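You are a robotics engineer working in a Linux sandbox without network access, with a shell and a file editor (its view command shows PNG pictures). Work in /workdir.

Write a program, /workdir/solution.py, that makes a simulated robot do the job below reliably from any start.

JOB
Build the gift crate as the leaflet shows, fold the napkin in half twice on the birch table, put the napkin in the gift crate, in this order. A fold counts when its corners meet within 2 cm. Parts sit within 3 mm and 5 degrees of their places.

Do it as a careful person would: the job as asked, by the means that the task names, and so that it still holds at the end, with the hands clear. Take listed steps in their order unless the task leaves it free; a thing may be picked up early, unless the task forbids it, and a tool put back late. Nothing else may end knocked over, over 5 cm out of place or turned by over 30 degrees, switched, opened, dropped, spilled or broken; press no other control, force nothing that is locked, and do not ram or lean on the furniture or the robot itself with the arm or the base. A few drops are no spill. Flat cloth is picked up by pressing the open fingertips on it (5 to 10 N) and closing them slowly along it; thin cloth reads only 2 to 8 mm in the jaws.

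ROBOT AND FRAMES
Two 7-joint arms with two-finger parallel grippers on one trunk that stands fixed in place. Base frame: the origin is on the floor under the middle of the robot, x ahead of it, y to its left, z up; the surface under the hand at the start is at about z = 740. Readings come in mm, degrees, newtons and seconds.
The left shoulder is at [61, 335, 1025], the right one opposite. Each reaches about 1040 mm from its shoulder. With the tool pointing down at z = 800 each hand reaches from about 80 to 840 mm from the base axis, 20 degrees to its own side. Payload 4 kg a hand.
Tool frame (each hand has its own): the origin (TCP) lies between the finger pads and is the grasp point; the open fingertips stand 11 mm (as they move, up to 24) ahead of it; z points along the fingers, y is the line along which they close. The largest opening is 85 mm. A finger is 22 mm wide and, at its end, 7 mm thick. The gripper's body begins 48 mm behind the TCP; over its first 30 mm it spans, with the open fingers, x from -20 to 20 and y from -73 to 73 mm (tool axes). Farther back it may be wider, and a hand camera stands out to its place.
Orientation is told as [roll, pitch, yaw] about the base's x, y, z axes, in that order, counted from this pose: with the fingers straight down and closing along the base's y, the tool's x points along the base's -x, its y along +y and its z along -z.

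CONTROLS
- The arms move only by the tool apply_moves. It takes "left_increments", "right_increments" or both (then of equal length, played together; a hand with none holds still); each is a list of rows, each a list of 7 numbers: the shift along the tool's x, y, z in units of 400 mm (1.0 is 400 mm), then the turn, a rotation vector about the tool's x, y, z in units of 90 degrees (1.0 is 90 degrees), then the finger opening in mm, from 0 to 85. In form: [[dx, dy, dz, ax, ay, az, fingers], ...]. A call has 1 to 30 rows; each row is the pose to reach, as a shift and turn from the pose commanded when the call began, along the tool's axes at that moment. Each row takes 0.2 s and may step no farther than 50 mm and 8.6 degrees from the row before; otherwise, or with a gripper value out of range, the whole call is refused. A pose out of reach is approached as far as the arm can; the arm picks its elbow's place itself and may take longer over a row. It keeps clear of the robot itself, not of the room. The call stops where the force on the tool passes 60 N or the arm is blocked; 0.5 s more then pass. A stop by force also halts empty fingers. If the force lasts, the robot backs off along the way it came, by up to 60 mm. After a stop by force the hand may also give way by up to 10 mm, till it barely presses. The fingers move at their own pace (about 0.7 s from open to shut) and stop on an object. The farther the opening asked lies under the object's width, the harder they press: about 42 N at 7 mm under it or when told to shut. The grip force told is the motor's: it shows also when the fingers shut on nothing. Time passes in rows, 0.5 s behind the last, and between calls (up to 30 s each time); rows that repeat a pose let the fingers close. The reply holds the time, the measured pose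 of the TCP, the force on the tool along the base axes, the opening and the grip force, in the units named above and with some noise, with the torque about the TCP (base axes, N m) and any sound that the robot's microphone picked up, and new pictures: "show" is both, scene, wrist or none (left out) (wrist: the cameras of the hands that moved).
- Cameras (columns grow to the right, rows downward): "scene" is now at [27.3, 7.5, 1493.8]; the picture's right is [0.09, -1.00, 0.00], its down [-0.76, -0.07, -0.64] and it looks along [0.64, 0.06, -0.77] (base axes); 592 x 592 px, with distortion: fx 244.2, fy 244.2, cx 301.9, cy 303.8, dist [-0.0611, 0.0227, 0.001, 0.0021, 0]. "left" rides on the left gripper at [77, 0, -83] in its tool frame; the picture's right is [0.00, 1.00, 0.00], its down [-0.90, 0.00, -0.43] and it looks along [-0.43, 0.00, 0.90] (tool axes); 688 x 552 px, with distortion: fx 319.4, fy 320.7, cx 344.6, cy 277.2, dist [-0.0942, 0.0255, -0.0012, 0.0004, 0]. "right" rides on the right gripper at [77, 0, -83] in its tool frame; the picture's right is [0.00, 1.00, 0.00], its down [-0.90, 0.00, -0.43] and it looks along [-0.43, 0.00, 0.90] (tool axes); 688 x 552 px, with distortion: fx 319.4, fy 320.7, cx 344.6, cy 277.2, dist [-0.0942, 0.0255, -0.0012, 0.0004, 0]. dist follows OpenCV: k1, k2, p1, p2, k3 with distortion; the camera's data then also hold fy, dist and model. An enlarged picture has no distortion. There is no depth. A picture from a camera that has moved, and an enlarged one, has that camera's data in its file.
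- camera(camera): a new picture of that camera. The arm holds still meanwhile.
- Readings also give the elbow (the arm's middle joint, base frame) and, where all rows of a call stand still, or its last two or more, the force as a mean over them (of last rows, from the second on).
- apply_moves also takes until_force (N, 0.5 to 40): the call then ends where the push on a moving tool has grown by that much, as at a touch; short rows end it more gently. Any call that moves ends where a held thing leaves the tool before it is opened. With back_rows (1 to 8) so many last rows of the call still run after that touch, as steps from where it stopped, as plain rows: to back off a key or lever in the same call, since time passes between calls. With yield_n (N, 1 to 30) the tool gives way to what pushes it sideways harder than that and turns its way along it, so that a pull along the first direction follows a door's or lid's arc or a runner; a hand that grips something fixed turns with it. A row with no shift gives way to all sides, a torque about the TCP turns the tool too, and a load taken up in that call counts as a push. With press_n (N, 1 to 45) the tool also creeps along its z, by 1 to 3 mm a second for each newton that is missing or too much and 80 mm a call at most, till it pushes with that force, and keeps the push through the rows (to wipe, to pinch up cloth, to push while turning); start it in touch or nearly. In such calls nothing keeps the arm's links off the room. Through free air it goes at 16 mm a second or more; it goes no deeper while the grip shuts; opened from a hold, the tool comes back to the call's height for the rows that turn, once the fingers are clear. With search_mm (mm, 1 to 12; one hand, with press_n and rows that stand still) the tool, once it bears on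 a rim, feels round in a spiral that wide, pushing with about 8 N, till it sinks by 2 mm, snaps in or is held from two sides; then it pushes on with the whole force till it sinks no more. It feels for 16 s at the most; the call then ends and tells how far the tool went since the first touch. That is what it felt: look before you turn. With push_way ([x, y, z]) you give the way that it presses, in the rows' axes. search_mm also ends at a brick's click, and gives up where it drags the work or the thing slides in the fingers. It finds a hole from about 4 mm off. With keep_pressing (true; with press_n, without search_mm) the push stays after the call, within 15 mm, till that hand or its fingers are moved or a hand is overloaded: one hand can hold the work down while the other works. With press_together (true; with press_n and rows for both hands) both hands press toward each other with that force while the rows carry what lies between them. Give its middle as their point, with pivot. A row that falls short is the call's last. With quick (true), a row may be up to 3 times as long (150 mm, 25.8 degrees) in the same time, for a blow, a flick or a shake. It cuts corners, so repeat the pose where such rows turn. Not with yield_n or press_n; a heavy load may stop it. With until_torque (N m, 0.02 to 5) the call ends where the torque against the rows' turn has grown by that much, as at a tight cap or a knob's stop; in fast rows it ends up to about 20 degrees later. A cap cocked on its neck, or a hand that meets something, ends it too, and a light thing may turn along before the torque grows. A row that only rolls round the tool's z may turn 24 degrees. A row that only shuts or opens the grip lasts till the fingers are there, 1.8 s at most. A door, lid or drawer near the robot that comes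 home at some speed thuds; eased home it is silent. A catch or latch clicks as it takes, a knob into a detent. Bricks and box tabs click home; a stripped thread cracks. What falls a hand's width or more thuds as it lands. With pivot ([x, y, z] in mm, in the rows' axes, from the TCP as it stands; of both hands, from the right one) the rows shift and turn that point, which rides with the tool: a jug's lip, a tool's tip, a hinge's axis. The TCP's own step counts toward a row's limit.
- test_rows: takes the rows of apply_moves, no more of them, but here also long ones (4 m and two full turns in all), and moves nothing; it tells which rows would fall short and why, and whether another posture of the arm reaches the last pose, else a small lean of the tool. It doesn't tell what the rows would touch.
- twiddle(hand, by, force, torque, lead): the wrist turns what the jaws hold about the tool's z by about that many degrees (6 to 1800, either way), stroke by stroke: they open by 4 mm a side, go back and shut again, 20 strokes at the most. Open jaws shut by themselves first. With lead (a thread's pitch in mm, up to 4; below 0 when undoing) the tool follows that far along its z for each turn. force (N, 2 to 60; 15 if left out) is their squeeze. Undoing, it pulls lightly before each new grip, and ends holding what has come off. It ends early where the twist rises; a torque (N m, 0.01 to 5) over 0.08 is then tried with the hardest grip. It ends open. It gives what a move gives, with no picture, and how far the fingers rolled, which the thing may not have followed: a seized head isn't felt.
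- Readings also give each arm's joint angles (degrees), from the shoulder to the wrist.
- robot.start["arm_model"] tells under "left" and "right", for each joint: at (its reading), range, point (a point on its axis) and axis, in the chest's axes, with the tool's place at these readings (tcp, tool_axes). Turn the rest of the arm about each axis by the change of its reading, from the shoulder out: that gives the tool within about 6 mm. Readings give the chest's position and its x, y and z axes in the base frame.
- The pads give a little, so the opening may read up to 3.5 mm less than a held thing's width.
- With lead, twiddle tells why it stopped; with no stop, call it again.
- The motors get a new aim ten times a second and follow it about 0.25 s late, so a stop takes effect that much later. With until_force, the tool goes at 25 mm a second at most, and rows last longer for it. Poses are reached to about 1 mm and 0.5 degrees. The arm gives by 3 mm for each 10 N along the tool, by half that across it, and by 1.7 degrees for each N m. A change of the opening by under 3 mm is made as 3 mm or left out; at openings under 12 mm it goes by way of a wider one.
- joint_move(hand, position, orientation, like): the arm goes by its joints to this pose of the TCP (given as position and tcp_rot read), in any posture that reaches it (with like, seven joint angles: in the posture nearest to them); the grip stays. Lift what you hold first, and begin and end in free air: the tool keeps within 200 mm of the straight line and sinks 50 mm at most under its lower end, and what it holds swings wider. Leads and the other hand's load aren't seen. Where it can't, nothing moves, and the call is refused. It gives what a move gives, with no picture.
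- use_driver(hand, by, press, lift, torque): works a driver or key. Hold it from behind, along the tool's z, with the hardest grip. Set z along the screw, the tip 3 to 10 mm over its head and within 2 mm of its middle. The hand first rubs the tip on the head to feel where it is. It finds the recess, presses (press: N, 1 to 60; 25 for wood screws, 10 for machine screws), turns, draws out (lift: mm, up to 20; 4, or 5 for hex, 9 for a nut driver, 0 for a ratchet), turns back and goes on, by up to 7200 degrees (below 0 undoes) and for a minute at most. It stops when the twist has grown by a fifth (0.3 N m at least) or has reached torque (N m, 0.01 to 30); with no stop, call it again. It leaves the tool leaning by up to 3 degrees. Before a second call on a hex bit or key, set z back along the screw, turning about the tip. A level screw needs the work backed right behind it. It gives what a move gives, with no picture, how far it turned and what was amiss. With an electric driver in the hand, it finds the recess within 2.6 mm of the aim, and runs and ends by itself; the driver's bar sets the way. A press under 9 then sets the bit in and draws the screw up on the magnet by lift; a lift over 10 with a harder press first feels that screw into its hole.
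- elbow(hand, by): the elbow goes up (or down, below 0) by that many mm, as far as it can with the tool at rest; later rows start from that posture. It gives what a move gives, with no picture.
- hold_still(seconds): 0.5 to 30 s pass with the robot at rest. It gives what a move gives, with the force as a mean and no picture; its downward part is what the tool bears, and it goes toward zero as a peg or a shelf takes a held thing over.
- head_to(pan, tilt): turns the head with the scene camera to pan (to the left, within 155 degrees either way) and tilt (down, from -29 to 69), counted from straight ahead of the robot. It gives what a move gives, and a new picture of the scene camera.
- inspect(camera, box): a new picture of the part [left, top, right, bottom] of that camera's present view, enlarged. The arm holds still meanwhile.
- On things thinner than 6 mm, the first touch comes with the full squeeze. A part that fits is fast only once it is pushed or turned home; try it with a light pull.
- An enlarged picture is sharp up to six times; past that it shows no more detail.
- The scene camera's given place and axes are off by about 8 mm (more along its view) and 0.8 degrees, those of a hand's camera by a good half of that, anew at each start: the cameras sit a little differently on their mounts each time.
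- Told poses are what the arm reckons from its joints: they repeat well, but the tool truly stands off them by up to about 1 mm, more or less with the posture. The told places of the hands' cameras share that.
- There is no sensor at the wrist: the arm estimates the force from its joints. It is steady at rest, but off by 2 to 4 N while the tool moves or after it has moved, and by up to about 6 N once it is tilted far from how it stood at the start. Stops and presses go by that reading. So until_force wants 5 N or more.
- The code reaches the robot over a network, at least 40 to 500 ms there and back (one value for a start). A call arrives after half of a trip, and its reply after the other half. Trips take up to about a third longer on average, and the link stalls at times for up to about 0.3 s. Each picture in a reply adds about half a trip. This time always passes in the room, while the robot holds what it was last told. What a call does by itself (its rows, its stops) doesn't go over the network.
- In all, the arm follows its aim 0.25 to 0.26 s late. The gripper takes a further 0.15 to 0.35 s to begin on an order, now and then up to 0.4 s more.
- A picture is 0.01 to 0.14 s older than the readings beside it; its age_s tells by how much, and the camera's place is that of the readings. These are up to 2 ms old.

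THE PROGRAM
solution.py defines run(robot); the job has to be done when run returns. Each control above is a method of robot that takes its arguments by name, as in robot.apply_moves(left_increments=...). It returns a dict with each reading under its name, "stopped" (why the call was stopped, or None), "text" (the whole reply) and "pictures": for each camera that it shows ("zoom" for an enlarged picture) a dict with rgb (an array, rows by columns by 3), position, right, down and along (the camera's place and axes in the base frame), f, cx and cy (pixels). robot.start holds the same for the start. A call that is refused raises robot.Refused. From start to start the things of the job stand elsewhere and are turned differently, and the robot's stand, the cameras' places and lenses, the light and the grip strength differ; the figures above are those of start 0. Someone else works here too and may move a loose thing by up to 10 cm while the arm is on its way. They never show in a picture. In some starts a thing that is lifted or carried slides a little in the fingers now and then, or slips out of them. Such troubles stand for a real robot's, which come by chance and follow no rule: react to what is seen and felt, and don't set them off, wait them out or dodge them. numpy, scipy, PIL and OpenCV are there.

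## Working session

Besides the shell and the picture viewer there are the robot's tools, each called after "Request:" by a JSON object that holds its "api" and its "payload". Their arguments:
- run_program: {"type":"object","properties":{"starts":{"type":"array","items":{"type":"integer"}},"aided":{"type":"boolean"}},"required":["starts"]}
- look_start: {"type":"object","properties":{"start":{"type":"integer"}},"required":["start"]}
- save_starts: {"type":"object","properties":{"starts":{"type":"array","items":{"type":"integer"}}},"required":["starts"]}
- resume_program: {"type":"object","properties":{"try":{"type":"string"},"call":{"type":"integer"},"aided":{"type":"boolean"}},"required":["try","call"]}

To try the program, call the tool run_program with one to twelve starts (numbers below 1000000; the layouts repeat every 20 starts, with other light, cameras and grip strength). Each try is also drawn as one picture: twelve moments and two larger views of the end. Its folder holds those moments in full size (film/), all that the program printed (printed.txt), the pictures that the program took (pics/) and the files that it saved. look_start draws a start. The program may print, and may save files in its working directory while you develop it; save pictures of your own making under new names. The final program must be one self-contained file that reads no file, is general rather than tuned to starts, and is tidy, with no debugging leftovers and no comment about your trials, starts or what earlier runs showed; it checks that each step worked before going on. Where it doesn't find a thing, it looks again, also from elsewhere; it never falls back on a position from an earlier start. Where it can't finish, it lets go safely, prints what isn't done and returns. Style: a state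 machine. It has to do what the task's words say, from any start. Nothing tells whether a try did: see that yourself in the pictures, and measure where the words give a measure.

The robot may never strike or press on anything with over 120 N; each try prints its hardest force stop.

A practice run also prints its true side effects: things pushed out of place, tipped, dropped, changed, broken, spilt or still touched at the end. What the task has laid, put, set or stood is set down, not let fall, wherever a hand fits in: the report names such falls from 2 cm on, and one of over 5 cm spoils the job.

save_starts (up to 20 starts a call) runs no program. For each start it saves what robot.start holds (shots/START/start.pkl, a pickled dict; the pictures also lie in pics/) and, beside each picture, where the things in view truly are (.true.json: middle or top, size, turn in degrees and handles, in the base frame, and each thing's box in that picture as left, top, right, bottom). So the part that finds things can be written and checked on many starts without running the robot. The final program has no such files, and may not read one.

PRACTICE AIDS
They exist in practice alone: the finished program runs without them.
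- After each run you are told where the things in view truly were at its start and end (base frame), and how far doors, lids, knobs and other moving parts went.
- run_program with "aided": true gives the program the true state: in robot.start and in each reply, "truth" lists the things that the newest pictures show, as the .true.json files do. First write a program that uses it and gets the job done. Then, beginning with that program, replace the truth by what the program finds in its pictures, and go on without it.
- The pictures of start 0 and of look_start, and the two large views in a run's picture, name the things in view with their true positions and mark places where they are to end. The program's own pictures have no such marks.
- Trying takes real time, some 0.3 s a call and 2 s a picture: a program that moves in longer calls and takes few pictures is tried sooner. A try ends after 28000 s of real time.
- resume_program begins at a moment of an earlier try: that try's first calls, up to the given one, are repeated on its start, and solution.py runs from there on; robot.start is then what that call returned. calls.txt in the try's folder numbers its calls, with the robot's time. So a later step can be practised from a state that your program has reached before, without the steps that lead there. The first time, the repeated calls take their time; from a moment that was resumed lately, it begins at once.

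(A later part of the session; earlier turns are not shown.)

```bash
cd /workdir && cat src/d_cloth.py src/z_run.py
```

```text
# ---------------------------------------------------------------- seeing the napkin

FIELD, STRIPE = 32.5, 7.5       # the check has 8 by 8 yellow fields and white stripes; two stripes are hems
HALF_SIDE = 152.0               # of the napkin as it lies on the table
TRAY_SIZE, TRAY_HEIGHT = np.array([170.0, 200.0]), 16.0


def yellow(view, points):
    """How surely (0 to 1) the points show the napkin's yellow fields."""
    red, blue = view.tints(points)
    return ramp(blue, -0.38, -0.6) * ramp(red, 0.55, 0.45) * view.shows(points)


def table_edge(view, inside, outward, length):
    """How far outward from a point on the table its edge lies: the sharpest drop in brightness."""
    steps = np.arange(0, length, 1.0)
    points = inside + steps[:, None, None] * outward + np.arange(-70, 70, 4.0)[:, None] * np.cross(UP, outward)
    green = view.colours(points)[..., 1]
    drops = np.median((green[:-6] - green[6:]) * view.shows(points[6:]), 1)
    return float(steps[np.argmax(ndimage.gaussian_filter1d(drops, 1.5))] + 3)


class Tray:
    def __init__(self, middle, yaw):
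        self.middle, self.yaw = np.array(middle, float), float(yaw)

    def gap_to(self, points):
        """From the rim outward; below 0 inside."""
        beyond = abs((np.asarray(points) - self.middle) @ turn(UP, self.yaw))[..., :2] - TRAY_SIZE / 2
        return np.linalg.norm(np.maximum(beyond, 0), axis=-1) + np.minimum(beyond.max(-1), 0)


def find_tray(view, about, reach):
    """The tray, full or empty, by its rim against the wood, and the fit (up to 1)."""
    grid = Grid(about - reach - 150, about + reach + 150, about[2], 1.5)
    blue = view.tints(grid.points)[1]
    wood = ramp(blue, -0.06, -0.16) * ramp(blue, -0.62, -0.5) * view.shows(grid.points)
    other = (1 - wood) * view.shows(grid.points)
    shares = np.linspace(-0.8, 0.8, 14)[:, None]
    near = np.linalg.norm(grid.points - about, axis=-1) <= reach
    best = (-1.0, None)
    for yaw in np.arange(-45, 45, 1.5):
        outward = np.repeat([heading(yaw + side)[:2] for side in range(0, 360, 90)], len(shares), 0)
        rim = (outward @ turn(UP, yaw)[:2, :2] + np.tile(shares, (4, 1)) * (outward @ turn(UP, yaw - 90)[:2, :2]))
        rim = rim * TRAY_SIZE / 2 @ turn(UP, -yaw)[:2, :2]
        fits = near * (slid_mean(other, (rim - 2.5 * outward) / grid.step)
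                       + slid_mean(wood, (rim + 3.5 * outward) / grid.step) - 1)
        if fits.max() > best[0]:
            best = (float(fits.max()), Tray(grid.point(peak(fits)), yaw))
    return best[1], best[0]


class Cloth:
    """The napkin in a picture, taken to lie level. The outline runs round its yellow fields."""

    def __init__(self, view, grid, allowed):
        self.view, self.grid = view, grid
        self.yellow = yellow(view, grid.points) * allowed
        fields = ndimage.binary_opening(self.yellow > 0.5, iterations=2).astype(np.uint8)
        disc = cv2.getStructuringElement(cv2.MORPH_ELLIPSE, (int(24 / grid.step) | 1,) * 2)
        joined = cv2.morphologyEx(fields, cv2.MORPH_CLOSE, disc, borderValue=0)
        contours = cv2.findContours(joined, cv2.RETR_EXTERNAL, cv2.CHAIN_APPROX_NONE)[0]
        contour = max(contours, key=cv2.contourArea, default=np.zeros((1, 1, 2), np.int32))
        self.mask = cv2.fillPoly(np.zeros_like(fields), [contour], 1) > 0
        self.depth = (ndimage.distance_transform_edt(self.mask) - ndimage.distance_transform_edt(~self.mask)) * grid.step
        self.area = self.mask.sum() * grid.step ** 2
        self.middle = grid.points[self.mask].mean(0)
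        self.yaw = self.weave()
        self.ahead, self.aside = heading(self.yaw), heading(self.yaw + 90)
        _, _, boxes, middles = cv2.connectedComponentsWithStats(fields * self.mask, connectivity=4)
        sizes = boxes[:, cv2.CC_STAT_AREA] * (grid.step / FIELD) ** 2
        self.fields = self.lattice(grid.point(middles[(sizes > 0.5) & (sizes < 1.3), ::-1]))
        self.count = int(np.isfinite(self.fields[..., 0]).sum())

    def weave(self):
        """The yaw, within 45 degrees of 0, along which the stripes run."""
        along_x, along_y = np.gradient(ndimage.gaussian_filter(self.yellow, 2 / self.grid.step))
        slopes = (along_x + 1j * along_y)[self.mask]
        return float(np.degrees(np.angle((slopes ** 4 / (abs(slopes) ** 2 + 1e-9)).sum())) / 4)

    def lattice(self, middles):
        """The fields' middles in rows (away from the robot) and columns (to its left); NaN where none fits in."""
        best = {}
        for first in np.argsort(np.linalg.norm(middles - self.middle, axis=1))[:6]:
            found, queue = {(0, 0): first}, [(0, 0)]
            for row, column in queue:
                for more_rows, more_columns in ((1, 0), (-1, 0), (0, 1), (0, -1)):
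                    cell = (row + more_rows, column + more_columns)
                    expected = middles[found[row, column]] + 38 * (more_rows * self.ahead + more_columns * self.aside)
                    gaps = np.linalg.norm(middles - expected, axis=1)
                    if cell not in found and gaps.min() < 11 and gaps.argmin() not in found.values():
                        found[cell] = gaps.argmin()
                        queue.append(cell)
            best = max(best, found, key=len)
        fields = np.full((41, 41, 3), np.nan)
        for (row, column), k in best.items():
            fields[row + 20, column + 20] = middles[k]
        seen = np.isfinite(fields[..., 0])
        return fields[seen.sum(1) >= 3][:, seen.sum(0) >= 2]

    def farthest(self, yaw, inset, least_x=0.0):
        """Of the points that lie so far inside the outline, the farthest in a direction."""
        points = self.grid.points[self.depth >= min(inset, self.depth.max())]
        points = points[points[:, 0] >= min(least_x, points[:, 0].max())]
        return points[np.argmax(points @ heading(yaw))]

    def profile(self, image, point, way, steps, half_width):
        """An image's values along a strip, row by row."""
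        aside = np.linspace(-half_width, half_width, 9)[:, None, None] * np.cross(UP, way)
        return self.grid.read(image.astype(np.float32), point + aside + steps[:, None] * way)

    def border(self, point, outward, half_width=14.0):
        """Where the outline lies, seen from a point in the given direction."""
        steps = np.arange(-60, 340, 0.5)
        inside = self.profile(self.mask, point, outward, steps, half_width) > 0.5
        return point + outward * np.percentile(np.where(inside, steps, steps[0]).max(1), 65)

    def size(self, way):
        return dist(self.border(self.middle, way, 40), self.border(self.middle, -way, 40))

    def stripe(self, point, across, reach=19.0):
        """The middle of the white stripe that lies nearest to a point, across the given direction."""
        steps = np.arange(-reach - 6, reach + 6, 0.5)
        white = 1 - np.median(self.profile(self.yellow, point, across, steps, 11), 0)
        rough = steps[np.argmax(ndimage.gaussian_filter1d(white, 5) * (abs(steps) <= reach))]
        return point + across * np.average(steps, weights=white * (abs(steps - rough) < 7) + 1e-9)

    def to_hem(self, way):
        """Of a direction and its opposite, the one in which the napkin ends with a white stripe."""
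        def whiteness(outward):
            starts = self.middle + np.linspace(-0.3, 0.3, 9)[:, None] * np.cross(UP, way) * self.size(np.cross(UP, way))
            edges = np.array([self.border(start, outward, 5) for start in starts])
            return np.median(self.view.tints(edges + outward * 5)[1] - self.view.tints(edges + outward * 14)[1])

        dbg('hem', way, whiteness(way), whiteness(-way))
        return max((way, -way), key=whiteness)

    def still_shows_in(self, view):
        """Whether the napkin lies where it did, as far as another picture shows."""
        points, depth = self.grid.points[::3, ::3], self.depth[::3, ::3]
        brightness, blue = view.colours(points)[..., 0], view.tints(points)[1]
        clear = view.shows(points) & (unit(view.position - points)[..., 2] > 0.6) & (depth > -50)
        clear &= brightness > 0.45 * np.percentile(np.append(brightness[clear], 0), 90)
        wood = np.percentile(np.append(blue[clear & (depth < -14)], -0.2), 70)
        bare = ndimage.binary_opening(clear & (blue > wood - 0.07), np.ones((6, 6))) & (depth > 10)
        stray = ndimage.binary_opening(clear & (yellow(view, points) > 0.5), np.ones((3, 3))) & (depth < -14)
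        dbg('still', bare.sum(), stray.sum())
        return bare.sum() + stray.sum() < 25


# ---------------------------------------------------------------- the job

class Work:
    """The hands, and what is known of the table and the things on it."""

    def __init__(self, robot):
        self.robot = robot
        self.left, self.right = Hand(robot, "left"), Hand(robot, "right")
        self.table_z = 740.0
        self.stand = self.crate = None
        self.built = len(LEAFLET)
        self.progress = "nothing is built"
        self.visits = collections.Counter()

    def note_progress(self, text):
        self.progress = text
        self.visits.clear()
        dbg('==', text, self.right.reply['time_s'])

    def travel(self, hand, pose, lowest, opening=None, balls=HAND_BALLS):
        """To a pose, no lower than given on the way. Goes round the leaflet, and makes wide turns in the open."""
        start, end = ((at_height(p, max(p[2], lowest)), axes) for p, axes in (hand.pose, pose))
        spin = abs(hand.wrist_yaw(end[1]) - hand.wrist_yaw(start[1]))
        stops = [start, end]
        if dist(start[0][:2], end[0][:2]) < 5 and hand.position[2] > pose[0][2] and dist(start[1], end[1]) < 0.1:
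            stops = []
        elif self.stand:
            if spin > 60 and min(dist(p[:2], hand.shoulder[:2]) for p in (start[0], end[0])) < 320:
                open_spot = self.stand.in_front(np.array([450.0, end[0][1], max(start[0][2], end[0][2])]))
                stops = [start, (open_spot, start[1]), (open_spot, end[1]), end]
            gaps = [self.stand.gap_to_hand(*way, balls) for way in [start] + hand.path(stops, 15)]
            if min(gaps) < min(20, gaps[0] - 2, gaps[-1] - 2):
                stops[1:1] = [(self.stand.in_front(start[0]), start[1])]
                stops[-1:-1] = [(self.stand.in_front(end[0]), end[1])]
        hand.go(*stops, pose, opening=opening)

    def measure_crate(self, hand, view, guess, built, reach, pegs=(0, 1, 2, 3)):
        """Takes the crate's pose from its pegs, enlarging them if they are faint. Tells whether they showed."""
        crate, fits = fit_crate([view], guess, built, reach, pegs)
        dbg('crate', crate.middle, round(crate.yaw, 2), fits)
        if np.median(fits) < 0.3 or (len(pegs) == 2 and fits.min() < 0.3):
            zooms = [hand.look_closer(view, np.array([foot, foot + UP * PEG_HEIGHT]), 60)
                     for foot in guess.pegs()[list(pegs)]]
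            crate, fits = fit_crate(zooms, guess, built, reach, pegs)
            dbg('crate zoom', crate.middle, round(crate.yaw, 2), fits)
            if np.sort(fits)[len(pegs) // 4] < 0.22:
                return False
        self.crate = crate
        return True

    def locate_crate(self, hand, built, views=()):
        """Measures the crate from above; where it is not as last seen, looks for it. Returns the last picture."""
        stations = itertools.chain(views, STATIONS[1:] + STATIONS[:1])
        guess, reach = self.crate, 4
        while True:
            if guess:
                yaw = nearest_turn(guess.yaw, hand.wrist_yaw(hand.axes), 90)
                self.travel(hand, (guess.middle + UP * 180, tool_axes(yaw)), self.table_z + CARRY_HEIGHT,
                            min(hand.opening, SLAT_OPENING))
                view = hand.look()
                if self.measure_crate(hand, view, guess, built, reach):
                    return view
            view = next(stations, None)
            if view is None:
                raise Trouble("the crate was not found")
            if not isinstance(view, View):
                self.travel(hand, (np.array(view) + UP * self.table_z, tool_axes(-90)), self.table_z + CARRY_HEIGHT)
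                view = hand.look()
            grid = Grid((200, -500), (720, 280), self.table_z + BASE_HEIGHT, 2.5)
            guess, fit = find_crate(view, grid, built, self.crate.yaw if self.crate else 0.0)
            dbg('find crate', guess.middle, guess.yaw, fit)
            guess, reach = (guess if fit > 0.25 else None), 10

    def make_ready(self):
        """Brings the left hand out of the way and the right arm into its working posture."""
        self.left.rise(1060)
        self.left.go((np.array([400, 420, 1080.0]), tool_axes(40)))
        self.right.rise(1060)
        self.right.take_posture(np.array([450, -380, 1060.0]), -90)
        return Builder(self, Folder(self).get_to_know).get_to_know

    def recover(self):
        return self.make_ready

    def let_go_safely(self):
        """Sets down what the hands hold, opens them and lifts them."""
        holding = [hand for hand in (self.left, self.right) if hand.opening == 0 and hand.width > LEAST_PINCH]
        for hand in holding * 3:
            if not hand.stopped:
                hand.feel(hand.position - UP * np.clip(hand.tip[2] - self.table_z - 4, 0, 120), hand.axes)
        for hand in holding:
            hand.grip(SLAT_OPENING)
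        for hand in (self.left, self.right):
            hand.command(hand.path([raised(hand.pose, max(0.0, self.table_z + 130 - hand.position[2]))], 20))


def run(robot):
    work = Work(robot)
    state = work.make_ready
    try:
        while state:
            work.visits[state.__name__] += 1
            if work.visits[state.__name__] > 8:
                raise Trouble(f"{state.__name__} keeps failing")
            try:
                dbg('-', state.__name__)
                state = state()
            except (Interrupted, robot.Refused) as why:
                dbg('INTERRUPTED', why, st(work.right))
                state = state.__self__.recover
        print("The crate is built and the folded napkin lies in it.")
    except Trouble as trouble:
        dbg('TROUBLE', trouble)
        work.let_go_safely()
        print(f"Not finished: {trouble}; {work.progress}.")
```

```bash
cd /workdir && cat src/f_build.py
```

```text
# ---------------------------------------------------------------- building the crate

SLAT_OPENING = 26.0     # the open fingers fit between two slats in a row
GRIP_DEPTH = 7.5        # how far the fingertips reach down a slat's sides
GRIP_OFFSET = 18.0      # from the slat's middle toward the camera, which then sees a hole
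CARRY_HEIGHT = 112.0    # of the TCP over the table: a held slat passes over the pegs

# Where the right hand looks for things from, as (x, y, height over the table); the first two mostly show all.
STATIONS = [(450, -380, 320), (430, -100, 320), (380, -560, 320), (620, -430, 330), (330, -200, 320), (420, 120, 320)]


def planned_hold(colour, offset, lean):
    """A slat in the tool's frame, gripped off its middle and with the hand leaning along it."""
    along, down = turn([0, 1, 0], lean)[:, [0, 2]].T
    middle = fingertip_reach(SLAT_WIDTH) * UP + down * (11 * abs(along[2]) - GRIP_DEPTH) - along * offset
    return Slat(colour, [middle + along * HOLE_SPAN / 2 * end for end in (-1, 1)])


def pose_for(slat, hold):
    """The tool's pose at which a slat held that way lies at the given place."""
    axes = slat.axes() @ hold.axes(-UP).T
    return slat.middle - axes @ hold.middle, axes


def raised(pose, by):
    return pose[0] + UP * by, pose[1]


class Builder:
    """The states that build the crate with the right hand. Each returns the state that follows."""

    def __init__(self, work, then):
        self.work, self.hand, self.then = work, work.right, then
        self.step = 0           # slats in place
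        self.loose = []         # slats seen lying about
        self.vacated = []       # level places from which slats were taken
        self.blocked = []       # points beside which the fingers did not get down
        self.slat = self.hold = self.grasp = self.place = None
        self.misses = 0

    @property
    def colour(self):
        return LEAFLET[self.step][0]

    def built(self):
        return [self.work.crate.place_of(step) for step in range(self.step)]

    def travel(self, pose, opening=None):
        balls = HAND_BALLS
        if self.hold:
            balls = np.vstack([balls, np.column_stack([np.linspace(*self.hold.holes, 7), np.full(7, 16.0)])])
        self.work.travel(self.hand, pose, self.work.table_z + CARRY_HEIGHT, opening, balls)

    def look_from(self, station):
        x, y, height = station
        self.travel((np.array([x, y, self.work.table_z + height], float), tool_axes(-90)), 85)
        return self.hand.look()

    def note_slats(self, view):
        """Adds the slats in a view to those known; of two sightings the more complete one is kept."""
        grid = Grid((150, -750), (900, 350), self.work.table_z + 15, 2.5)
        for slat in find_slats(view, grid, self.built()):
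            twins = [k for k in self.loose if k.colour == slat.colour and abs(k.along @ slat.along) > 0.98
                     and k.gap_to(slat.middle) < 10]
            if not twins or dist(*slat.holes) > dist(*twins[0].holes) + 8:
                self.loose = [k for k in self.loose if k not in twins] + [slat]

    def get_to_know(self):
        """Finds the slats, sets the hand's camera right by their holes, and finds the leaflet."""
        work, views = self.work, []
        self.loose = []
        for station in STATIONS:
            views.append(self.look_from(station))
            self.note_slats(views[-1])
            if len(views) >= 2 and len(self.loose) >= 6:
                stand, fit = find_stand(views, work.table_z)
                if fit > 0.5:
                    break
        else:
            raise Trouble("the slats or the leaflet were not found")
        work.stand, self.hand.cast = stand, colour_cast(views[1], stand)
        middle = np.median([slat.middle for slat in self.loose], 0)
        for yaw, lean, shift in ((-90, 20, (20, 40, 125)), (-130, -22, (30, 0, 175)), (-180, 0, (0, 0, 145)),
                                 (-20, 0, (0, 0, 165)), (-90, 0, (20, 20, 145))):
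            self.travel((middle + shift, tool_axes(yaw, lean)))
            views.append(self.hand.look())
        mount, holes = calibrate(views[-5:], self.loose)
        dbg('mount', mount, len(holes), np.median(holes[:, 2]), 'stand', work.stand.corner, fit, self.hand.cast)
        if len(holes) < 8:
            return self.get_to_know
        self.hand.mount = mount
        work.table_z = float(np.median(holes[:, 2])) - SLAT_HEIGHT - BOARD_HEIGHT
        self.loose = []
        for view in views[:-5]:
            view.set_mount(mount)
            view.cast = self.hand.cast
            self.note_slats(view)
        work.stand, _ = find_stand(views[:-5], work.table_z)
        work.locate_crate(self.hand, 0, views[1:2])
        return self.choose_slat

    def survey(self):
        """Looks for the loose slats anew."""
        self.hold, self.loose, self.blocked = None, [], []
        self.work.locate_crate(self.hand, self.step)
        for station in STATIONS:
            self.note_slats(self.look_from(station))
            if len(self.loose) >= len(LEAFLET) - self.step and any(k.colour == self.colour for k in self.loose):
                break
        if not any(slat.colour == self.colour for slat in self.loose):
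            raise Trouble(f"no loose {self.colour} slat was found")
        return self.choose_slat

    def best_grasp(self, slat, room=None):
        """The cheapest way to take a slat, as (cost, slat with its second hole on the camera's side, hold).

        room tells how much free room lies round points at the slat's level.
        """
        best = (np.inf, None, None)
        for way, offset, lean in itertools.product((slat, slat.reversed()),
                                                   (GRIP_OFFSET, 32, 0, -35, 60, -70, 85, -90, 110, -110),
                                                   (0, 12, -12, 20, -20, 28, -28, -36)):
            hold = planned_hold(slat.colour, offset, lean)
            position, axes = pose_for(way, hold)
            cost = abs(offset - GRIP_OFFSET) / 40 + abs(lean) / 10 + 4 * (not self.fit_to_place(hold))
            cost += abs(self.hand.wrist_yaw(axes) + 110) / 200
            cost += sum(8 * max(0.0, 1 - dist(way.points(offset)[:2], spot[:2]) / 130) for spot in self.blocked)
            tried = any(dist(way.points(offset)[:2], spot[:2]) < 25 for spot in self.blocked)
            if tried or cost >= best[0] or not self.hand.reaches(position, axes):
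                continue
            cost += max(0.0, 14 - self.work.stand.gap_to_hand(position, axes)) * 1.5
            if self.work.crate.covers(position + axes @ [77, 0, -83], 35) and lean > 12:
                cost += 6
            if room:
                fingers = way.points(offset + np.array([-11, 0, 11])[:, None], [-20, -13, 13, 20])
                cost += max(0.0, 3 - room(fingers).min()) * 3
            if cost < best[0]:
                best = (cost, way, hold)
        return best

    @staticmethod
    def fit_to_place(hold):
        """Whether a slat held this way can be measured and threaded onto the pegs."""
        return 5 < -hold.middle[0] < 55 and abs(hold.along[2]) < 0.16 and hold.middle[2] < 26

    def choose_slat(self):
        """Chooses the easiest slat of the colour that the leaflet asks for next."""
        fitting = [slat for slat in self.loose if slat.colour == self.colour]
        if not fitting:
            return self.survey
        middle = np.median([slat.middle for slat in self.loose], 0)
        plans = [(self.best_grasp(slat), slat) for slat in fitting]
        (cost, way, _), chosen = min(plans, key=lambda plan: plan[0][0] + dist(plan[1].middle, middle) / 200)
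        if way is None:
            raise Trouble("a slat lies out of reach")
        self.loose.remove(chosen)
        self.slat = way
        return self.inspect_slat

    def look_at_slat(self, aside, height):
        """A picture from above the slat, as low as the arm and the leaflet allow, and the slat in it."""
        axes = tool_axes(yaw_of(self.slat.along) + 180)
        shifts = [aside, -aside, aside / 2, -aside / 2, 0.0]
        for z, shift in itertools.product(self.slat.middle[2] + height + np.arange(0, 200, 20), shifts):
            position = at_height(self.slat.points(0.0, shift * np.sign(self.slat.axes()[0, 1] + 1e-6)), z)
            if self.hand.reaches(position, axes) and self.work.stand.gap_to_hand(position, axes) > 18:
                break
        self.travel((position, axes), 80)
        view = self.hand.look()
        grid = Grid(self.slat.middle - 190, self.slat.middle + 190, self.slat.middle[2], 1.5)
        near = [slat for slat in find_slats(view, grid, self.built(), [self.colour])
                if self.slat.gap_to(slat.holes).mean() < 20]
        seen = min(near, key=lambda slat: self.slat.gap_to(slat.holes).mean(), default=None)
        if seen and dist(seen.middle, self.slat.middle) > 10:
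            self.slat, self.blocked = seen if seen.along @ self.slat.along > 0 else seen.reversed(), []
        return view, seen

    def inspect_slat(self):
        """Measures the chosen slat from two sides and plans the grasp."""
        tries = self.work.visits["inspect_slat"]
        sightings = [self.look_at_slat(55 * (-1) ** tries, 145), self.look_at_slat(0, 100 + 10 * tries)]
        slat = all(rough for _, rough in sightings) and measure_slat(sightings)
        if not slat:
            dbg('not measured', [r and r.holes for _, r in sightings])
            return self.survey
        view = sightings[1][0]
        grid = Grid(slat.middle - 150, slat.middle + 150, slat.middle[2], 1.0)
        taken = np.maximum(paint(view, grid.points, "purple"), paint(view, grid.points, "orange")) > 0.5
        taken = ndimage.binary_opening(taken & (slat.gap_to(grid.points) > 2.5), iterations=2)
        taken[0, 0] = True
        room = ndimage.distance_transform_edt(~taken)
        cost, self.slat, self.grasp = self.best_grasp(slat, lambda points: grid.read(room, points))
        if self.slat is None:
            raise Trouble("a slat lies out of reach")
        dbg('slat', self.colour, self.slat.holes.ravel(), 'cost', cost, 'hold', self.grasp.middle, self.grasp.along)
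        return self.take_slat

    def take_slat(self):
        hand, pose = self.hand, pose_for(self.slat, self.grasp)
        self.travel(raised(pose, 45), SLAT_OPENING)
        hand.go(raised(pose, 16), step=20)
        hand.settle(*raised(pose, 16))
        hand.feel(*pose)
        dbg('down', pose[0], st(hand))
        if hand.position[2] > pose[0][2] + 3.5:
            self.blocked.append(hand.position + hand.axes[:, 2] * fingertip_reach(SLAT_OPENING))
            hand.go(raised(pose, 45))
            return self.inspect_slat
        hand.grip(0)
        dbg('grip', st(hand))
        if not 7 < hand.width < SLAT_WIDTH + 2.5:
            hand.grip(SLAT_OPENING)
            hand.go(raised(pose, 45))
            return self.survey
        if abs(self.slat.along[2]) < 0.01 and not self.work.crate.covers(self.slat.holes).any():
            self.vacated.append(self.slat)
        self.hold, self.blocked = self.grasp, []
        hand.go(raised(pose, 25), step=12)
        return self.aim_slat if self.fit_to_place(self.hold) else self.regrip_slat

    def check_hold(self, view):
        """Measures how the slat lies in the fingers. Tells whether it is fit to be threaded."""
        if self.hand.width < 7:
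            raise Interrupted("the slat has left the fingers")
        self.hold, whole = see_held_slat(view, self.hand.pose, self.hold) or (self.hold, False)
        dbg('held', self.hold.middle, self.hold.along * 100, whole)
        return whole and self.fit_to_place(self.hold)

    def regrip_slat(self):
        """Sets the slat down where another has lain, to take it again in the usual way."""
        hand = self.hand
        if abs(self.hold.along[2]) < 0.16:
            self.check_hold(hand.look())
        spots = [way for spot in self.vacated for way in (spot, spot.reversed())
                 if all(other.gap_to(np.linspace(*spot.holes, 20)).min() > 14 for other in self.loose)
                 and hand.reaches(*pose_for(way, self.hold))
                 and self.work.stand.gap_to_hand(*pose_for(way, self.hold)) > 14]
        if not spots:
            raise Trouble("there is no place to set a slat down")
        spot = min(spots, key=lambda way: self.best_grasp(way)[0] + dist(pose_for(way, self.hold)[1], hand.axes) / 5)
        pose = pose_for(spot, self.hold)
        self.travel(raised(pose, 45))
        hand.go(raised(pose, 14), step=20)
        hand.feel(*raised(pose, -4))
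        dbg('set down', pose[0], st(hand))
        hand.grip(SLAT_OPENING)
        self.hold = None
        hand.go(raised(pose, 45), step=20)
        self.vacated = [other for other in self.vacated if dist(other.middle, spot.middle) > 1]
        self.slat = self.best_grasp(spot)[1]
        return self.inspect_slat

    def aim_slat(self):
        """Measures the slat and the pegs in one picture, from over the crate's middle."""
        work, hand = self.work, self.hand
        side = work.crate.place_of(self.step)
        way = min((side, side.reversed()), key=lambda way: abs(hand.wrist_yaw(pose_for(way, self.hold)[1]) + 135))
        over_middle = Slat(self.colour, way.holes - way.middle + at_height(work.crate.middle, work.table_z + 98))
        position, axes = pose_for(over_middle, planned_hold(self.colour, 0, 0))
        self.travel((position + axes[:, 0] * GRIP_OFFSET, axes))
        view = hand.look()
        if not self.check_hold(view):
            return self.regrip_slat
        near = [k for k, peg in enumerate(work.crate.pegs()) if (peg - work.crate.middle) @ way.along > 0]
        if not work.measure_crate(hand, view, work.crate, self.step, 4, near):
            work.locate_crate(hand, self.step)
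            if dist(work.crate.place_of(self.step).holes, side.holes) > 6:
                return self.aim_slat
        self.place = work.crate.place_of(self.step)
        if self.place.along @ way.along < 0:
            self.place = self.place.reversed()
        return self.thread_slat

    def thread_slat(self):
        """Lowers the slat until the pegs' tips stand in its holes, and checks that they do."""
        hand, crate = self.hand, self.work.crate
        position, axes = pose_for(self.place, self.hold)
        if self.misses > 1:
            position = position + heading(110 * self.misses) * 1.5
        on_tips = crate.middle[2] + PEG_HEIGHT + SLAT_HEIGHT - self.place.middle[2]
        above = raised((position, axes), on_tips + 6)
        hand.go((at_height(position, max(hand.position[2], above[0][2])), axes), above, step=25)
        hand.settle(*above)
        dbg('hover', hand.position - above[0], np.degrees(Rotation.from_matrix(axes @ hand.axes.T).as_rotvec()))
        before = self.hold
        hand.feel(*raised((position, axes), on_tips - 11))
        dbg('thread', hand.position - position, on_tips, st(hand))
        view = hand.look()
        fit_to_go_on = self.check_hold(view)
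        height = hand.position[2] - position[2]
        peg = at_height(self.place.holes[1], crate.middle[2])
        in_hole = peg_in_hole(view, peg, self.place.middle[2] + height)
        dbg('in hole', in_hole)
        if fit_to_go_on and height < on_tips - 6 and abs(self.hold.along[2] - before.along[2]) < 0.045 and in_hole > 0.1:
            return self.seat_slat
        self.misses += 1
        hand.go(raised((position, axes), on_tips + 25), step=10)
        return self.aim_slat

    def seat_slat(self):
        """Lowers the slat along the pegs until it rests, and lets go."""
        hand = self.hand
        seat = at_height(hand.position, pose_for(self.place, self.hold)[0][2])
        for _ in range(3):
            hand.feel(seat - UP * 2, hand.axes, 7, 3.5)
            dbg('seat', hand.position - seat, st(hand))
            if hand.position[2] < seat[2] + 2.5:
                break
        hand.grip(SLAT_OPENING)
        self.hold = None
        hand.go(raised(hand.pose, 20), step=10)
        return self.check_slat

    def check_slat(self):
        """Looks at the crate from above: every slat so far has to sit in its place."""
        work = self.work
        view = work.locate_crate(self.hand, self.step + 1)
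        if not slat_sits(view, work.crate.place_of(self.step)):
            dbg('does not sit')
            return self.survey
        self.step, self.misses = self.step + 1, 0
        work.note_progress(f"{self.step} of {len(LEAFLET)} slats are in place")
        return self.choose_slat if self.step < len(LEAFLET) else self.then

    def recover(self):
        """After a stopped move: carries on with the slat if it is still held, else looks round."""
        self.hand.rise(self.hand.position[2] + 30)
        if self.hold and self.hand.width > 7:
            return self.aim_slat if self.fit_to_place(self.hold) else self.regrip_slat
        return self.survey if self.work.crate else self.get_to_know
```

```bash
cd /workdir && cat src/c_crate.py; cat dev/util.py; cat dev/mk dev/var dev/rs; ls dev; cat dev/e59.py
```

```text
# ---------------------------------------------------------------- seeing the crate

BASE_SIDE, BASE_HEIGHT = 236.0, 11.0
PEG_RADIUS, PEG_HEIGHT, PEG_TIP_RADIUS, PEG_TAPER = 2.8, 49.0, 1.4, 4.0

# The leaflet's steps 2 to 6, slat by slat: colour, layer, and the side's direction from the crate's middle.
LEAFLET = [(colour, layer, side)
           for layer, colour in enumerate(("purple", "orange", "purple", "orange", "purple"))
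           for side in ((0, 180) if colour == "purple" else (90, 270))]


class Crate:
    """The crate's base: the middle of its upper face, and its turn (0 when square to the robot)."""

    def __init__(self, middle, yaw):
        self.middle, self.yaw = np.array(middle, float), float(yaw)

    def pegs(self):
        return np.array([self.middle + heading(self.yaw + 45 + 90 * k) * HOLE_SPAN / np.sqrt(2) for k in range(4)])

    def place_of(self, step):
        colour, layer, side = LEAFLET[step]
        middle = self.middle + heading(self.yaw + side) * HOLE_SPAN / 2 + UP * SLAT_HEIGHT * (layer + 1)
        return Slat(colour, [middle + heading(self.yaw + side + 90) * HOLE_SPAN / 2 * end for end in (-1, 1)])

    def covers(self, points, margin=0.0):
        offset = np.asarray(points)[..., :2] - self.middle[:2]
        return np.maximum(*(abs(offset @ heading(self.yaw + a)[:2]) for a in (0, 90))) < BASE_SIDE / 2 + margin


def slid_mean(image, offsets):
    """For each cell, the mean of the image at these offsets (in cells) from it."""
    offsets = np.round(offsets).astype(int)
    pad = int(abs(offsets).max())
    wide = np.pad(image, pad)
    rows, columns = image.shape
    return sum(wide[pad + r:pad + r + rows, pad + c:pad + c + columns] for r, c in offsets) / len(offsets)


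def find_crate(view, grid, built, about_yaw):
    """Rough pose of the crate, by its base's outline or the slats already on it, and the fit (up to 1)."""
    colours = view.colours(grid.points)
    red, blue = view.tints(grid.points)
    seen = view.shows(grid.points)
    light = colours.sum(-1) > 0.45 * np.percentile(colours.sum(-1)[seen], 80)
    wood = (seen & light & (red > -0.1) & (red < 0.27) & (blue < -0.07)).astype(np.float32)
    wood = cv2.blur(wood, (int(130 / grid.step),) * 2, borderType=cv2.BORDER_CONSTANT)
    slopes = np.array(np.gradient(colours, axis=(0, 1))) / (colours.mean(-1, keepdims=True) + 12)
    steps = range(max(0, built - 4), built)
    paints = [paint(view, grid.points + UP * SLAT_HEIGHT * (LEAFLET[s][1] + 1), LEAFLET[s][0]) for s in steps]
    shares = np.linspace(0.04, 0.96, 12)[:, None]
    best = (-1.0, None)
    for yaw in about_yaw + np.arange(-45, 45, 1.5):
        terms = []
        for step, painted in zip(steps, paints):
            holes = Crate(np.zeros(3), yaw).place_of(step).holes[:, :2]
            terms.append(slid_mean(painted, (holes[0] + (holes[1] - holes[0]) * shares) / grid.step))
        for side in range(0, 360, 90) if built < 3 else ():
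            out, along = heading(yaw + side)[:2], heading(yaw + side + 90)[:2]
            edge, clutter = (np.linalg.norm(slopes[0] * d[0] + slopes[1] * d[1], axis=-1) for d in (out, along))
            edges = seen * (edge - clutter) / (edge + clutter + 0.05)
            terms.append(slid_mean(edges, (out / 2 + along * (shares - 0.5)) * BASE_SIDE / grid.step))
        fits = (np.mean(terms, 0) * 2 + np.min(terms, 0)) / 3 * ramp(wood, 0.3, 0.7)
        if fits.max() > best[0]:
            best = (float(fits.max()), Crate(grid.point(peak(fits)), yaw))
    return best[1], best[0]


def peg_outline(view, foot, covered):
    """Points and tangents of what the camera sees of a peg above the height that slats cover."""
    toward = unit((view.position - foot) * [1, 1, 0])
    aside = np.cross(UP, toward)
    angles = np.linspace(0, 2 * np.pi, 20, endpoint=False)[:, None]
    spokes = np.cos(angles) * toward + np.sin(angles) * aside
    points, tangents = [foot + UP * PEG_HEIGHT + PEG_TIP_RADIUS * spokes], [np.cross(UP, spokes)]
    heights = np.linspace(covered + 1, PEG_HEIGHT - PEG_TAPER, 14)[:, None]
    for side in (-1, 1):
        points.append(foot + side * PEG_RADIUS * aside + UP * heights)
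        tangents.append(np.tile(UP, (len(heights), 1)))
    return np.concatenate(points), np.concatenate(tangents)


def peg_in_hole(view, foot, slat_top):
    """How well the picture shows a peg's tip standing out of a slat."""
    points, tangents = peg_outline(view, foot, min(slat_top - foot[2], PEG_HEIGHT - PEG_TAPER - 2))
    return float(view.outline_fit(points, tangents, square_of_shifts(5, 0.5), 0.03).max())


def fit_crate(views, crate, built, reach, pegs):
    """The crate's exact pose from its pegs, within reach (mm) of a guess, and each peg's fit."""
    covered = SLAT_HEIGHT * ((built + 1) // 2)
    maps = []
    for k in pegs:
        foot = crate.pegs()[k]
        tip = foot + UP * PEG_HEIGHT
        for view in views:
            if view.shows(np.array([tip, foot + UP * covered]), 6).all():
                span = np.ceil(1.6 * reach / view.mm_per_pixel(tip))
                step = max(0.5, span / 30)
                fits = view.outline_fit(*peg_outline(view, foot, covered), square_of_shifts(span, step), 0.03)
                maps.append((k, view, span, step, fits))
    if not maps:
        return crate, np.zeros(len(pegs))
    arms = crate.pegs() - crate.middle

    def peg_fits(changes):
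        found = np.zeros((4, len(changes)))
        for k, view, span, step, fits in maps:
            tip = crate.pegs()[k] + UP * PEG_HEIGHT
            moved = changes * [1, 1, 0] + changes[:, 2:] * unit(np.cross(UP, arms[k]))
            cells = (view.project(tip + moved) - view.project(tip) + span) / step
            found[k] += ndimage.map_coordinates(fits, cells.T, order=1) / sum(m[0] == k for m in maps)
        return found

    change = np.zeros(3)
    for span, step in ((reach, max(0.4, reach / 16)), (0.7, 0.1)):
        changes = change + np.array(list(itertools.product(np.arange(-span, span + step / 2, step), repeat=3)))
        change = changes[np.argmax(peg_fits(changes).sum(0))]
    yaw = crate.yaw + np.degrees(change[2] / np.linalg.norm(arms[0]))
    return Crate(crate.middle + change * [1, 1, 0], yaw), peg_fits(change[None])[list(pegs), 0]


def see_peg_tip(view, guess, reach):
    """Pixel of the pale spot that a peg's tip makes in the finished crate's upper slat."""
    grid = Grid(guess - reach - 8, guess + reach + 8, guess[2], 0.5)
    purple = np.clip(view.tints(grid.points)[1], -0.2, 0.5)
    round_it = np.min([slid_mean(purple, arc * 5.5 / grid.step) for arc in np.split(SPOKES, 5)], 0)
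    spots = round_it - ndimage.gaussian_filter(purple, 1.5 / grid.step)
    rough = grid.point(peak(spots))
    weights = np.maximum(round_it.flat[spots.argmax()] - purple, 0) * (np.linalg.norm(grid.points - rough, axis=-1) < 4.5)
    return view.project(np.average(grid.points.reshape(-1, 3), 0, weights.ravel() + 1e-9))


def calibrate_on_pegs(views, crate):
    """A camera's mount error from pictures of the finished crate, and how far (pixels) the pegs then stray."""
    values = np.zeros(10)

    def tips(values):
        return Crate(crate.middle + values[6:9], crate.yaw + values[9]).pegs() + UP * (PEG_HEIGHT - 2.5)

    for reach in (18, 5):
        pixels = np.array([[see_peg_tip(view, tip, reach) for tip in tips(values)] for view in views])

        def errors(values):
            for view in views:
                view.set_mount(values[:6])
            missed = [view.project(tips(values)) for view in views] - pixels
            return np.concatenate([missed.ravel(), values / [15, 15, 15, 2, 2, 2, 3, 3, 2, 1]])

        values = optimize.least_squares(errors, values, loss="cauchy", f_scale=reach / 8).x
    dbg('pegs', values)
    return values[:6], float(np.percentile(abs(errors(values)[:-10]), 75))


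def slat_sits(view, place):
    """Whether a slat shows at its place, and not farther out as it would if it sat higher."""
    along = np.linspace(-85, 85, 18)[:, None]
    away = np.sign((place.middle - view.position) @ place.axes()[:, 1])
    upon = paint(view, place.points(along, [-4.0, 0.0, 4.0]), place.colour)
    beyond = paint(view, place.points(along, away * (SLAT_WIDTH / 2 + 3)), place.colour)
    return upon.mean(0).min() > 0.6 and beyond.mean() < 0.3


# ---------------------------------------------------------------- the leaflet, which stands in the way

STAND_WIDTH, STAND_DEPTH, STAND_HEIGHT = 420.0, 193.0, 265.0
UP_FACE = unit([STAND_DEPTH / 2, 0, STAND_HEIGHT])

# Balls (x, y, z, radius in the tool's frame) that take in the gripper, its camera and the wrist.
HAND_BALLS = np.array([[0, 0, 0, 25], [0, -43, -62, 23], [0, 43, -62, 23], [77, 0, -95, 30],
                       [0, 0, -120, 48], [0, 0, -200, 48], [0, 0, -290, 50]], float)


class Stand:
    """The leaflet, which stands like a tent: the right end of its front foot, and its turn."""

    def __init__(self, corner, yaw):
        self.corner, self.axes = np.array(corner, float), turn(UP, yaw)

    def gap_to(self, points):
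        x, y, z = np.moveaxis((points - self.corner) @ self.axes, -1, 0)
        out, up = unit([STAND_HEIGHT, STAND_DEPTH / 2])
        face = np.maximum((abs(x - STAND_DEPTH / 2) - STAND_DEPTH / 2) * out + z * up, z - STAND_HEIGHT)
        return np.hypot(np.maximum(face, 0), np.maximum(abs(y - STAND_WIDTH / 2) - STAND_WIDTH / 2, 0))

    def gap_to_hand(self, position, axes, balls=HAND_BALLS):
        return float((self.gap_to(position + balls[:, :3] @ axes.T) - balls[:, 3]).min())

    def in_front(self, position, room=140.0):
        """The nearest point with that much room to the line of the front foot."""
        return position - self.axes[:, 0] * max(0.0, (position - self.corner) @ self.axes[:, 0] + room)


def paper(red, blue):
    return ramp(abs(red), 0.17, 0.11) * ramp(abs(blue), 0.18, 0.11)


def find_stand(views, table_z):
    """The leaflet by its lower and right edges, where paper meets wood, and by its print; with the fit (up to 1)."""
    feet = np.linspace(15, STAND_WIDTH / 2, 8)[:, None] * [0, 1, 0]
    sides = np.linspace(12, 100, 6)[:, None] * UP_FACE
    face = (sides[:, None] + feet).reshape(-1, 3)
    best = np.array([640.0, -220.0, 0.0])
    for span, step, yaws, margin in ((210, 7, np.arange(-15, 16, 3.0), 9), (12, 1.5, np.arange(-3, 3.1, 0.75), 3)):
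        on_paper = np.concatenate([feet + margin * UP_FACE, sides + [0, margin, 0]])
        on_wood = np.concatenate([feet - [margin, 0, 0], sides - [0, margin, 0]])
        corners = Grid(best - span, best + span, table_z, step).points.reshape(-1, 1, 3)
        fits = np.zeros((len(yaws), len(corners)))
        for fit, yaw in zip(fits, best[2] + yaws):
            inner, outer, print_ = (corners + points @ turn(UP, yaw).T for points in (on_paper, on_wood, face))
            edges = inked = 0.0
            for view in views:
                (red, blue), (_, wood_blue) = view.tints(inner), view.tints(outer)
                edges = np.maximum(edges, ramp(blue - wood_blue, 0.03, 0.2) * paper(red, blue) * view.shows(inner))
                inked = np.maximum(inked, ((1 - paper(*view.tints(print_))) * view.shows(print_)).mean(1))
            fit += np.sqrt(edges[:, :len(feet)].mean(1) * edges[:, len(feet):].mean(1)) * ramp(inked, 0.05, 0.2)
        k, c = np.unravel_index(np.argmax(fits), fits.shape)
        best = np.array([*corners[c, 0, :2], best[2] + yaws[k]])
    return Stand(at_height(best, table_z), best[2]), float(fits.max())


def colour_cast(view, stand):
    """The tints that a camera gives to the leaflet's white paper."""
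    spots = np.arange(10, 200, 6.0)[:, None, None] * UP_FACE + np.arange(10, STAND_WIDTH - 5, 6.0)[:, None] * [0, 1, 0]
    spots = stand.corner + spots.reshape(-1, 3) @ stand.axes.T
    darkest, brightest = view.colours(spots).min(-1), view.colours(spots).max(-1)
    usable = view.shows(spots) & (paper(*view.tints(spots)) > 0.5) & (brightest < 250)
    if usable.sum() < 50:
        return view.cast
    return view.cast + np.median(view.tints(spots[usable & (darkest > 0.7 * np.median(darkest[usable]))]), 1)
def thing(r,name):
    for t in r.get('truth',[]):
        if t['name']==name and 'centre' in t: return t
def nap(r):
    t=thing(r,'napkin')
    return None if t is None else (np.array(t['own_corners']).astype(int).tolist(),t['top_z'],t['lies_open'])
def dbg(*a):
    with open('log.txt','a') as f: print(*a,file=f)
def st(h): return f"t={h.reply['time_s']} {h.side} p={h.position} rot={h.reply[h.side+'_tcp_rot']} F={h.reply[h.side+'_ft_force']} w={h.width} q={np.round(h.joints).astype(int).tolist()} stop={h.stopped and h.stopped[:90]}"
np.set_printoptions(precision=2,suppress=True,linewidth=200)
def tc(robot):
    if 'truth' not in robot.start: return ''
    _seen(robot.camera(camera='scene')); return tl()
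LAST={}
def _seen(r):
    LAST['r']=r; return r
def tl():
    t=thing(LAST['r'],'napkin')
    if t is None: return 'unseen'
    C=np.array(t['own_corners']); return f"T{C.round().astype(int).tolist()} d03={dist(C[0],C[3]):.0f} d12={dist(C[1],C[2]):.0f} all={max(dist(a,b) for a in C for b in C):.0f}"
def drive(work,state):
    try:
        while state:
            work.visits[state.__name__] += 1
            if work.visits[state.__name__] > 8: raise Trouble(f"{state.__name__} keeps failing")
            try:
                dbg('-', state.__name__); state = state()
            except Interrupted as why:
                dbg('INTERRUPTED', why); state = state.__self__.recover
    except Trouble as trouble:
        dbg('TROUBLE',trouble)
def restore(robot,built=0):
    w=Work(robot); w.built=built
    c=thing(robot.camera(camera='scene'),'gift crate')
    S=min(SAVED,key=lambda s:dist(s['crate'][0][:2],c['centre'][:2])) if c else SAVED[0]
    w.crate=Crate(*S['crate']); w.stand=Stand(*S['stand']); f=Folder(w)
    if S['mount']:
        w.left.mount=np.array(S['mount']); w.left.cast=np.array(S['cast']); f.near_edge,f.left_edge,f.lane=S['edges']; f.tray=Tray(*S['tray'])
        w.right.mount=np.array(S['mountR']); w.right.cast=np.array(S['castR']); dbg('mount',w.right.mount,w.right.cast)
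        dbg('mount L',w.left.mount); dbg('cast',w.left.cast); dbg('edges',*S['edges']); dbg('tray',f.tray.middle,f.tray.yaw)
    return w,f
def spy(robot,P,half=90):
    v=View(robot.camera(camera='scene')['pictures']['scene'])
    u,w=v.project(np.array(P,float)); u=np.clip(u,half,592-half); w=np.clip(w,half,592-half)
    robot.inspect(camera='scene',box=[int(u-half),int(w-half),int(u+half),int(w+half)])
def shake(carry,v,n=2,hold=2):
    rows=[]
    for k in range(n):
        for sg in (1,-1): rows+=[carry.poses(carry.stop+np.r_[np.array(v)*sg,0,0,0])]*hold
    rows+=[carry.poses(carry.stop)]*4
    s=command_all(dict(zip(carry.hands,zip(*rows))),quick=True); dbg('shake',v,hold,s,[h.width for h in carry.hands],tc(carry.hands[0].robot))
def corners(robot): return np.array(thing(robot.camera(camera='scene'),'napkin')['own_corners'],float)
def unpinch(f,hands,opening,press=5):
    rows=[[0.0]*6+[float(x)] for x in (0,0,*np.arange(12,opening+1,3),opening,opening)]
    r=f.work.robot.apply_moves(**{h.side+'_increments':rows for h in hands},**({'press_n':press} if press else {}))
    for h in hands: h.note(r); h.opening=opening
def mark(robot,name): dbg('MARK',name,robot.hold_still(seconds=0.5)['time_s'])
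# usage: mk eN [run to restore from]
cd /workdir; cat src/*.py dev/util.py dev/$1.py > solution.py
if [ -n "$2" ]; then python3 - $2 >> solution.py <<'F'
import sys
exec(open('dev/off.py').read())
out={}
for r in sys.argv[1].split(','):
    s=run_start(r); c=tcrate(s); k=tstand(s); L=open(f'runs/{r}/log.txt').read()
    e=re.search(r'edges (.*)',L); t=re.search(r'tray \[(.*?)\] (\S+)',L)
    out[r]=dict(mountR=run_mount(r).tolist(),castR=[float(x) for x in re.findall(r'\[([^\]]*)\]',[l for l in L.split('\n') if l.startswith('mount [')][0])[-1].split()] if '\nmount [' in '\n'+L else [0.05,-0.1],crate=(c.middle.tolist(),c.yaw),stand=(k.corner.tolist(),yaw_of(k.axes[:,0])),mount=logvec(r,'mount L').tolist() if 'mount L' in L else None,cast=logvec(r,'cast').tolist() if e else None,
      edges=[float(x) for x in e.group(1).split()] if e else None,tray=([float(x) for x in t.group(1).split()],float(t.group(2))) if t else None)
print('SAVED=',list(out.values()))
F
fi
python3 -c "import solution"
# usage: var eN "python assignments" ; builds solution from libs + dev/eN.py
cd /workdir; (cat dev/layouts.py dev/lib38.py $(ls dev/lib5*.py 2>/dev/null) dev/$1.py; echo "$2") > dev/evar.py; bash dev/mk evar
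# usage: rs eN runs "assignments"
cd /workdir; (cat dev/layouts.py dev/lib38.py $(ls dev/lib5*.py) dev/$1.py; echo "$3") > dev/evar.py; bash dev/mk evar $2
at
base.py
e1.py
e10.py
e11.py
e12.py
e13.py
e14.py
e15.py
e16.py
e17.py
e18.py
e19.py
e2.py
e20.py
e21.py
e22.py
e23.py
e24.py
e25.py
e26.py
e27.py
e28.py
e29.py
e3.py
e30.py
e31.py
e32.py
e33.py
e34.py
e34a.py
e35a.py
e36a.py
e37a.py
e38a.py
e4.py
e40a.py
e41.py
e42.py
e43.py
e44.py
e45.py
e46.py
e47.py
e48.py
e49.py
e5.py
e50.py
e51.py
e52.py
e53.py
e54.py
e55.py
e56.py
e57.py
e58.py
e59.py
e6.py
e7.py
e8.py
e9.py
evar.py
held.pkl
lastpics.py
layouts.py
lg
lib26.py
lib28.py
lib30.py
lib31.py
lib34.py
lib38.py
lib40.py
lib50.py
lib51.py
m.py
mark
mk
mkv.sh
mounts.pkl
nap.py
none.py
o2.py
odd.sh
off.py
old
ortho.py
ov.py
plan_all.py
rl
rs
s2
see
sh
t1.py
t10.py
t11.py
t12.py
t13.py
t14.py
t15.py
t16.py
t2.py
t3.py
t4.py
t5.py
t6.py
t7.py
t8.py
t9.py
util.py
uv.py
var
@scratch
def run(w,f,robot):
    k=ORDER.index(w.layout); V=VARS[k%len(VARS)]; globals().update(V); dbg('VAR',w.layout,V)
    drive(w,f.get_to_know)
```

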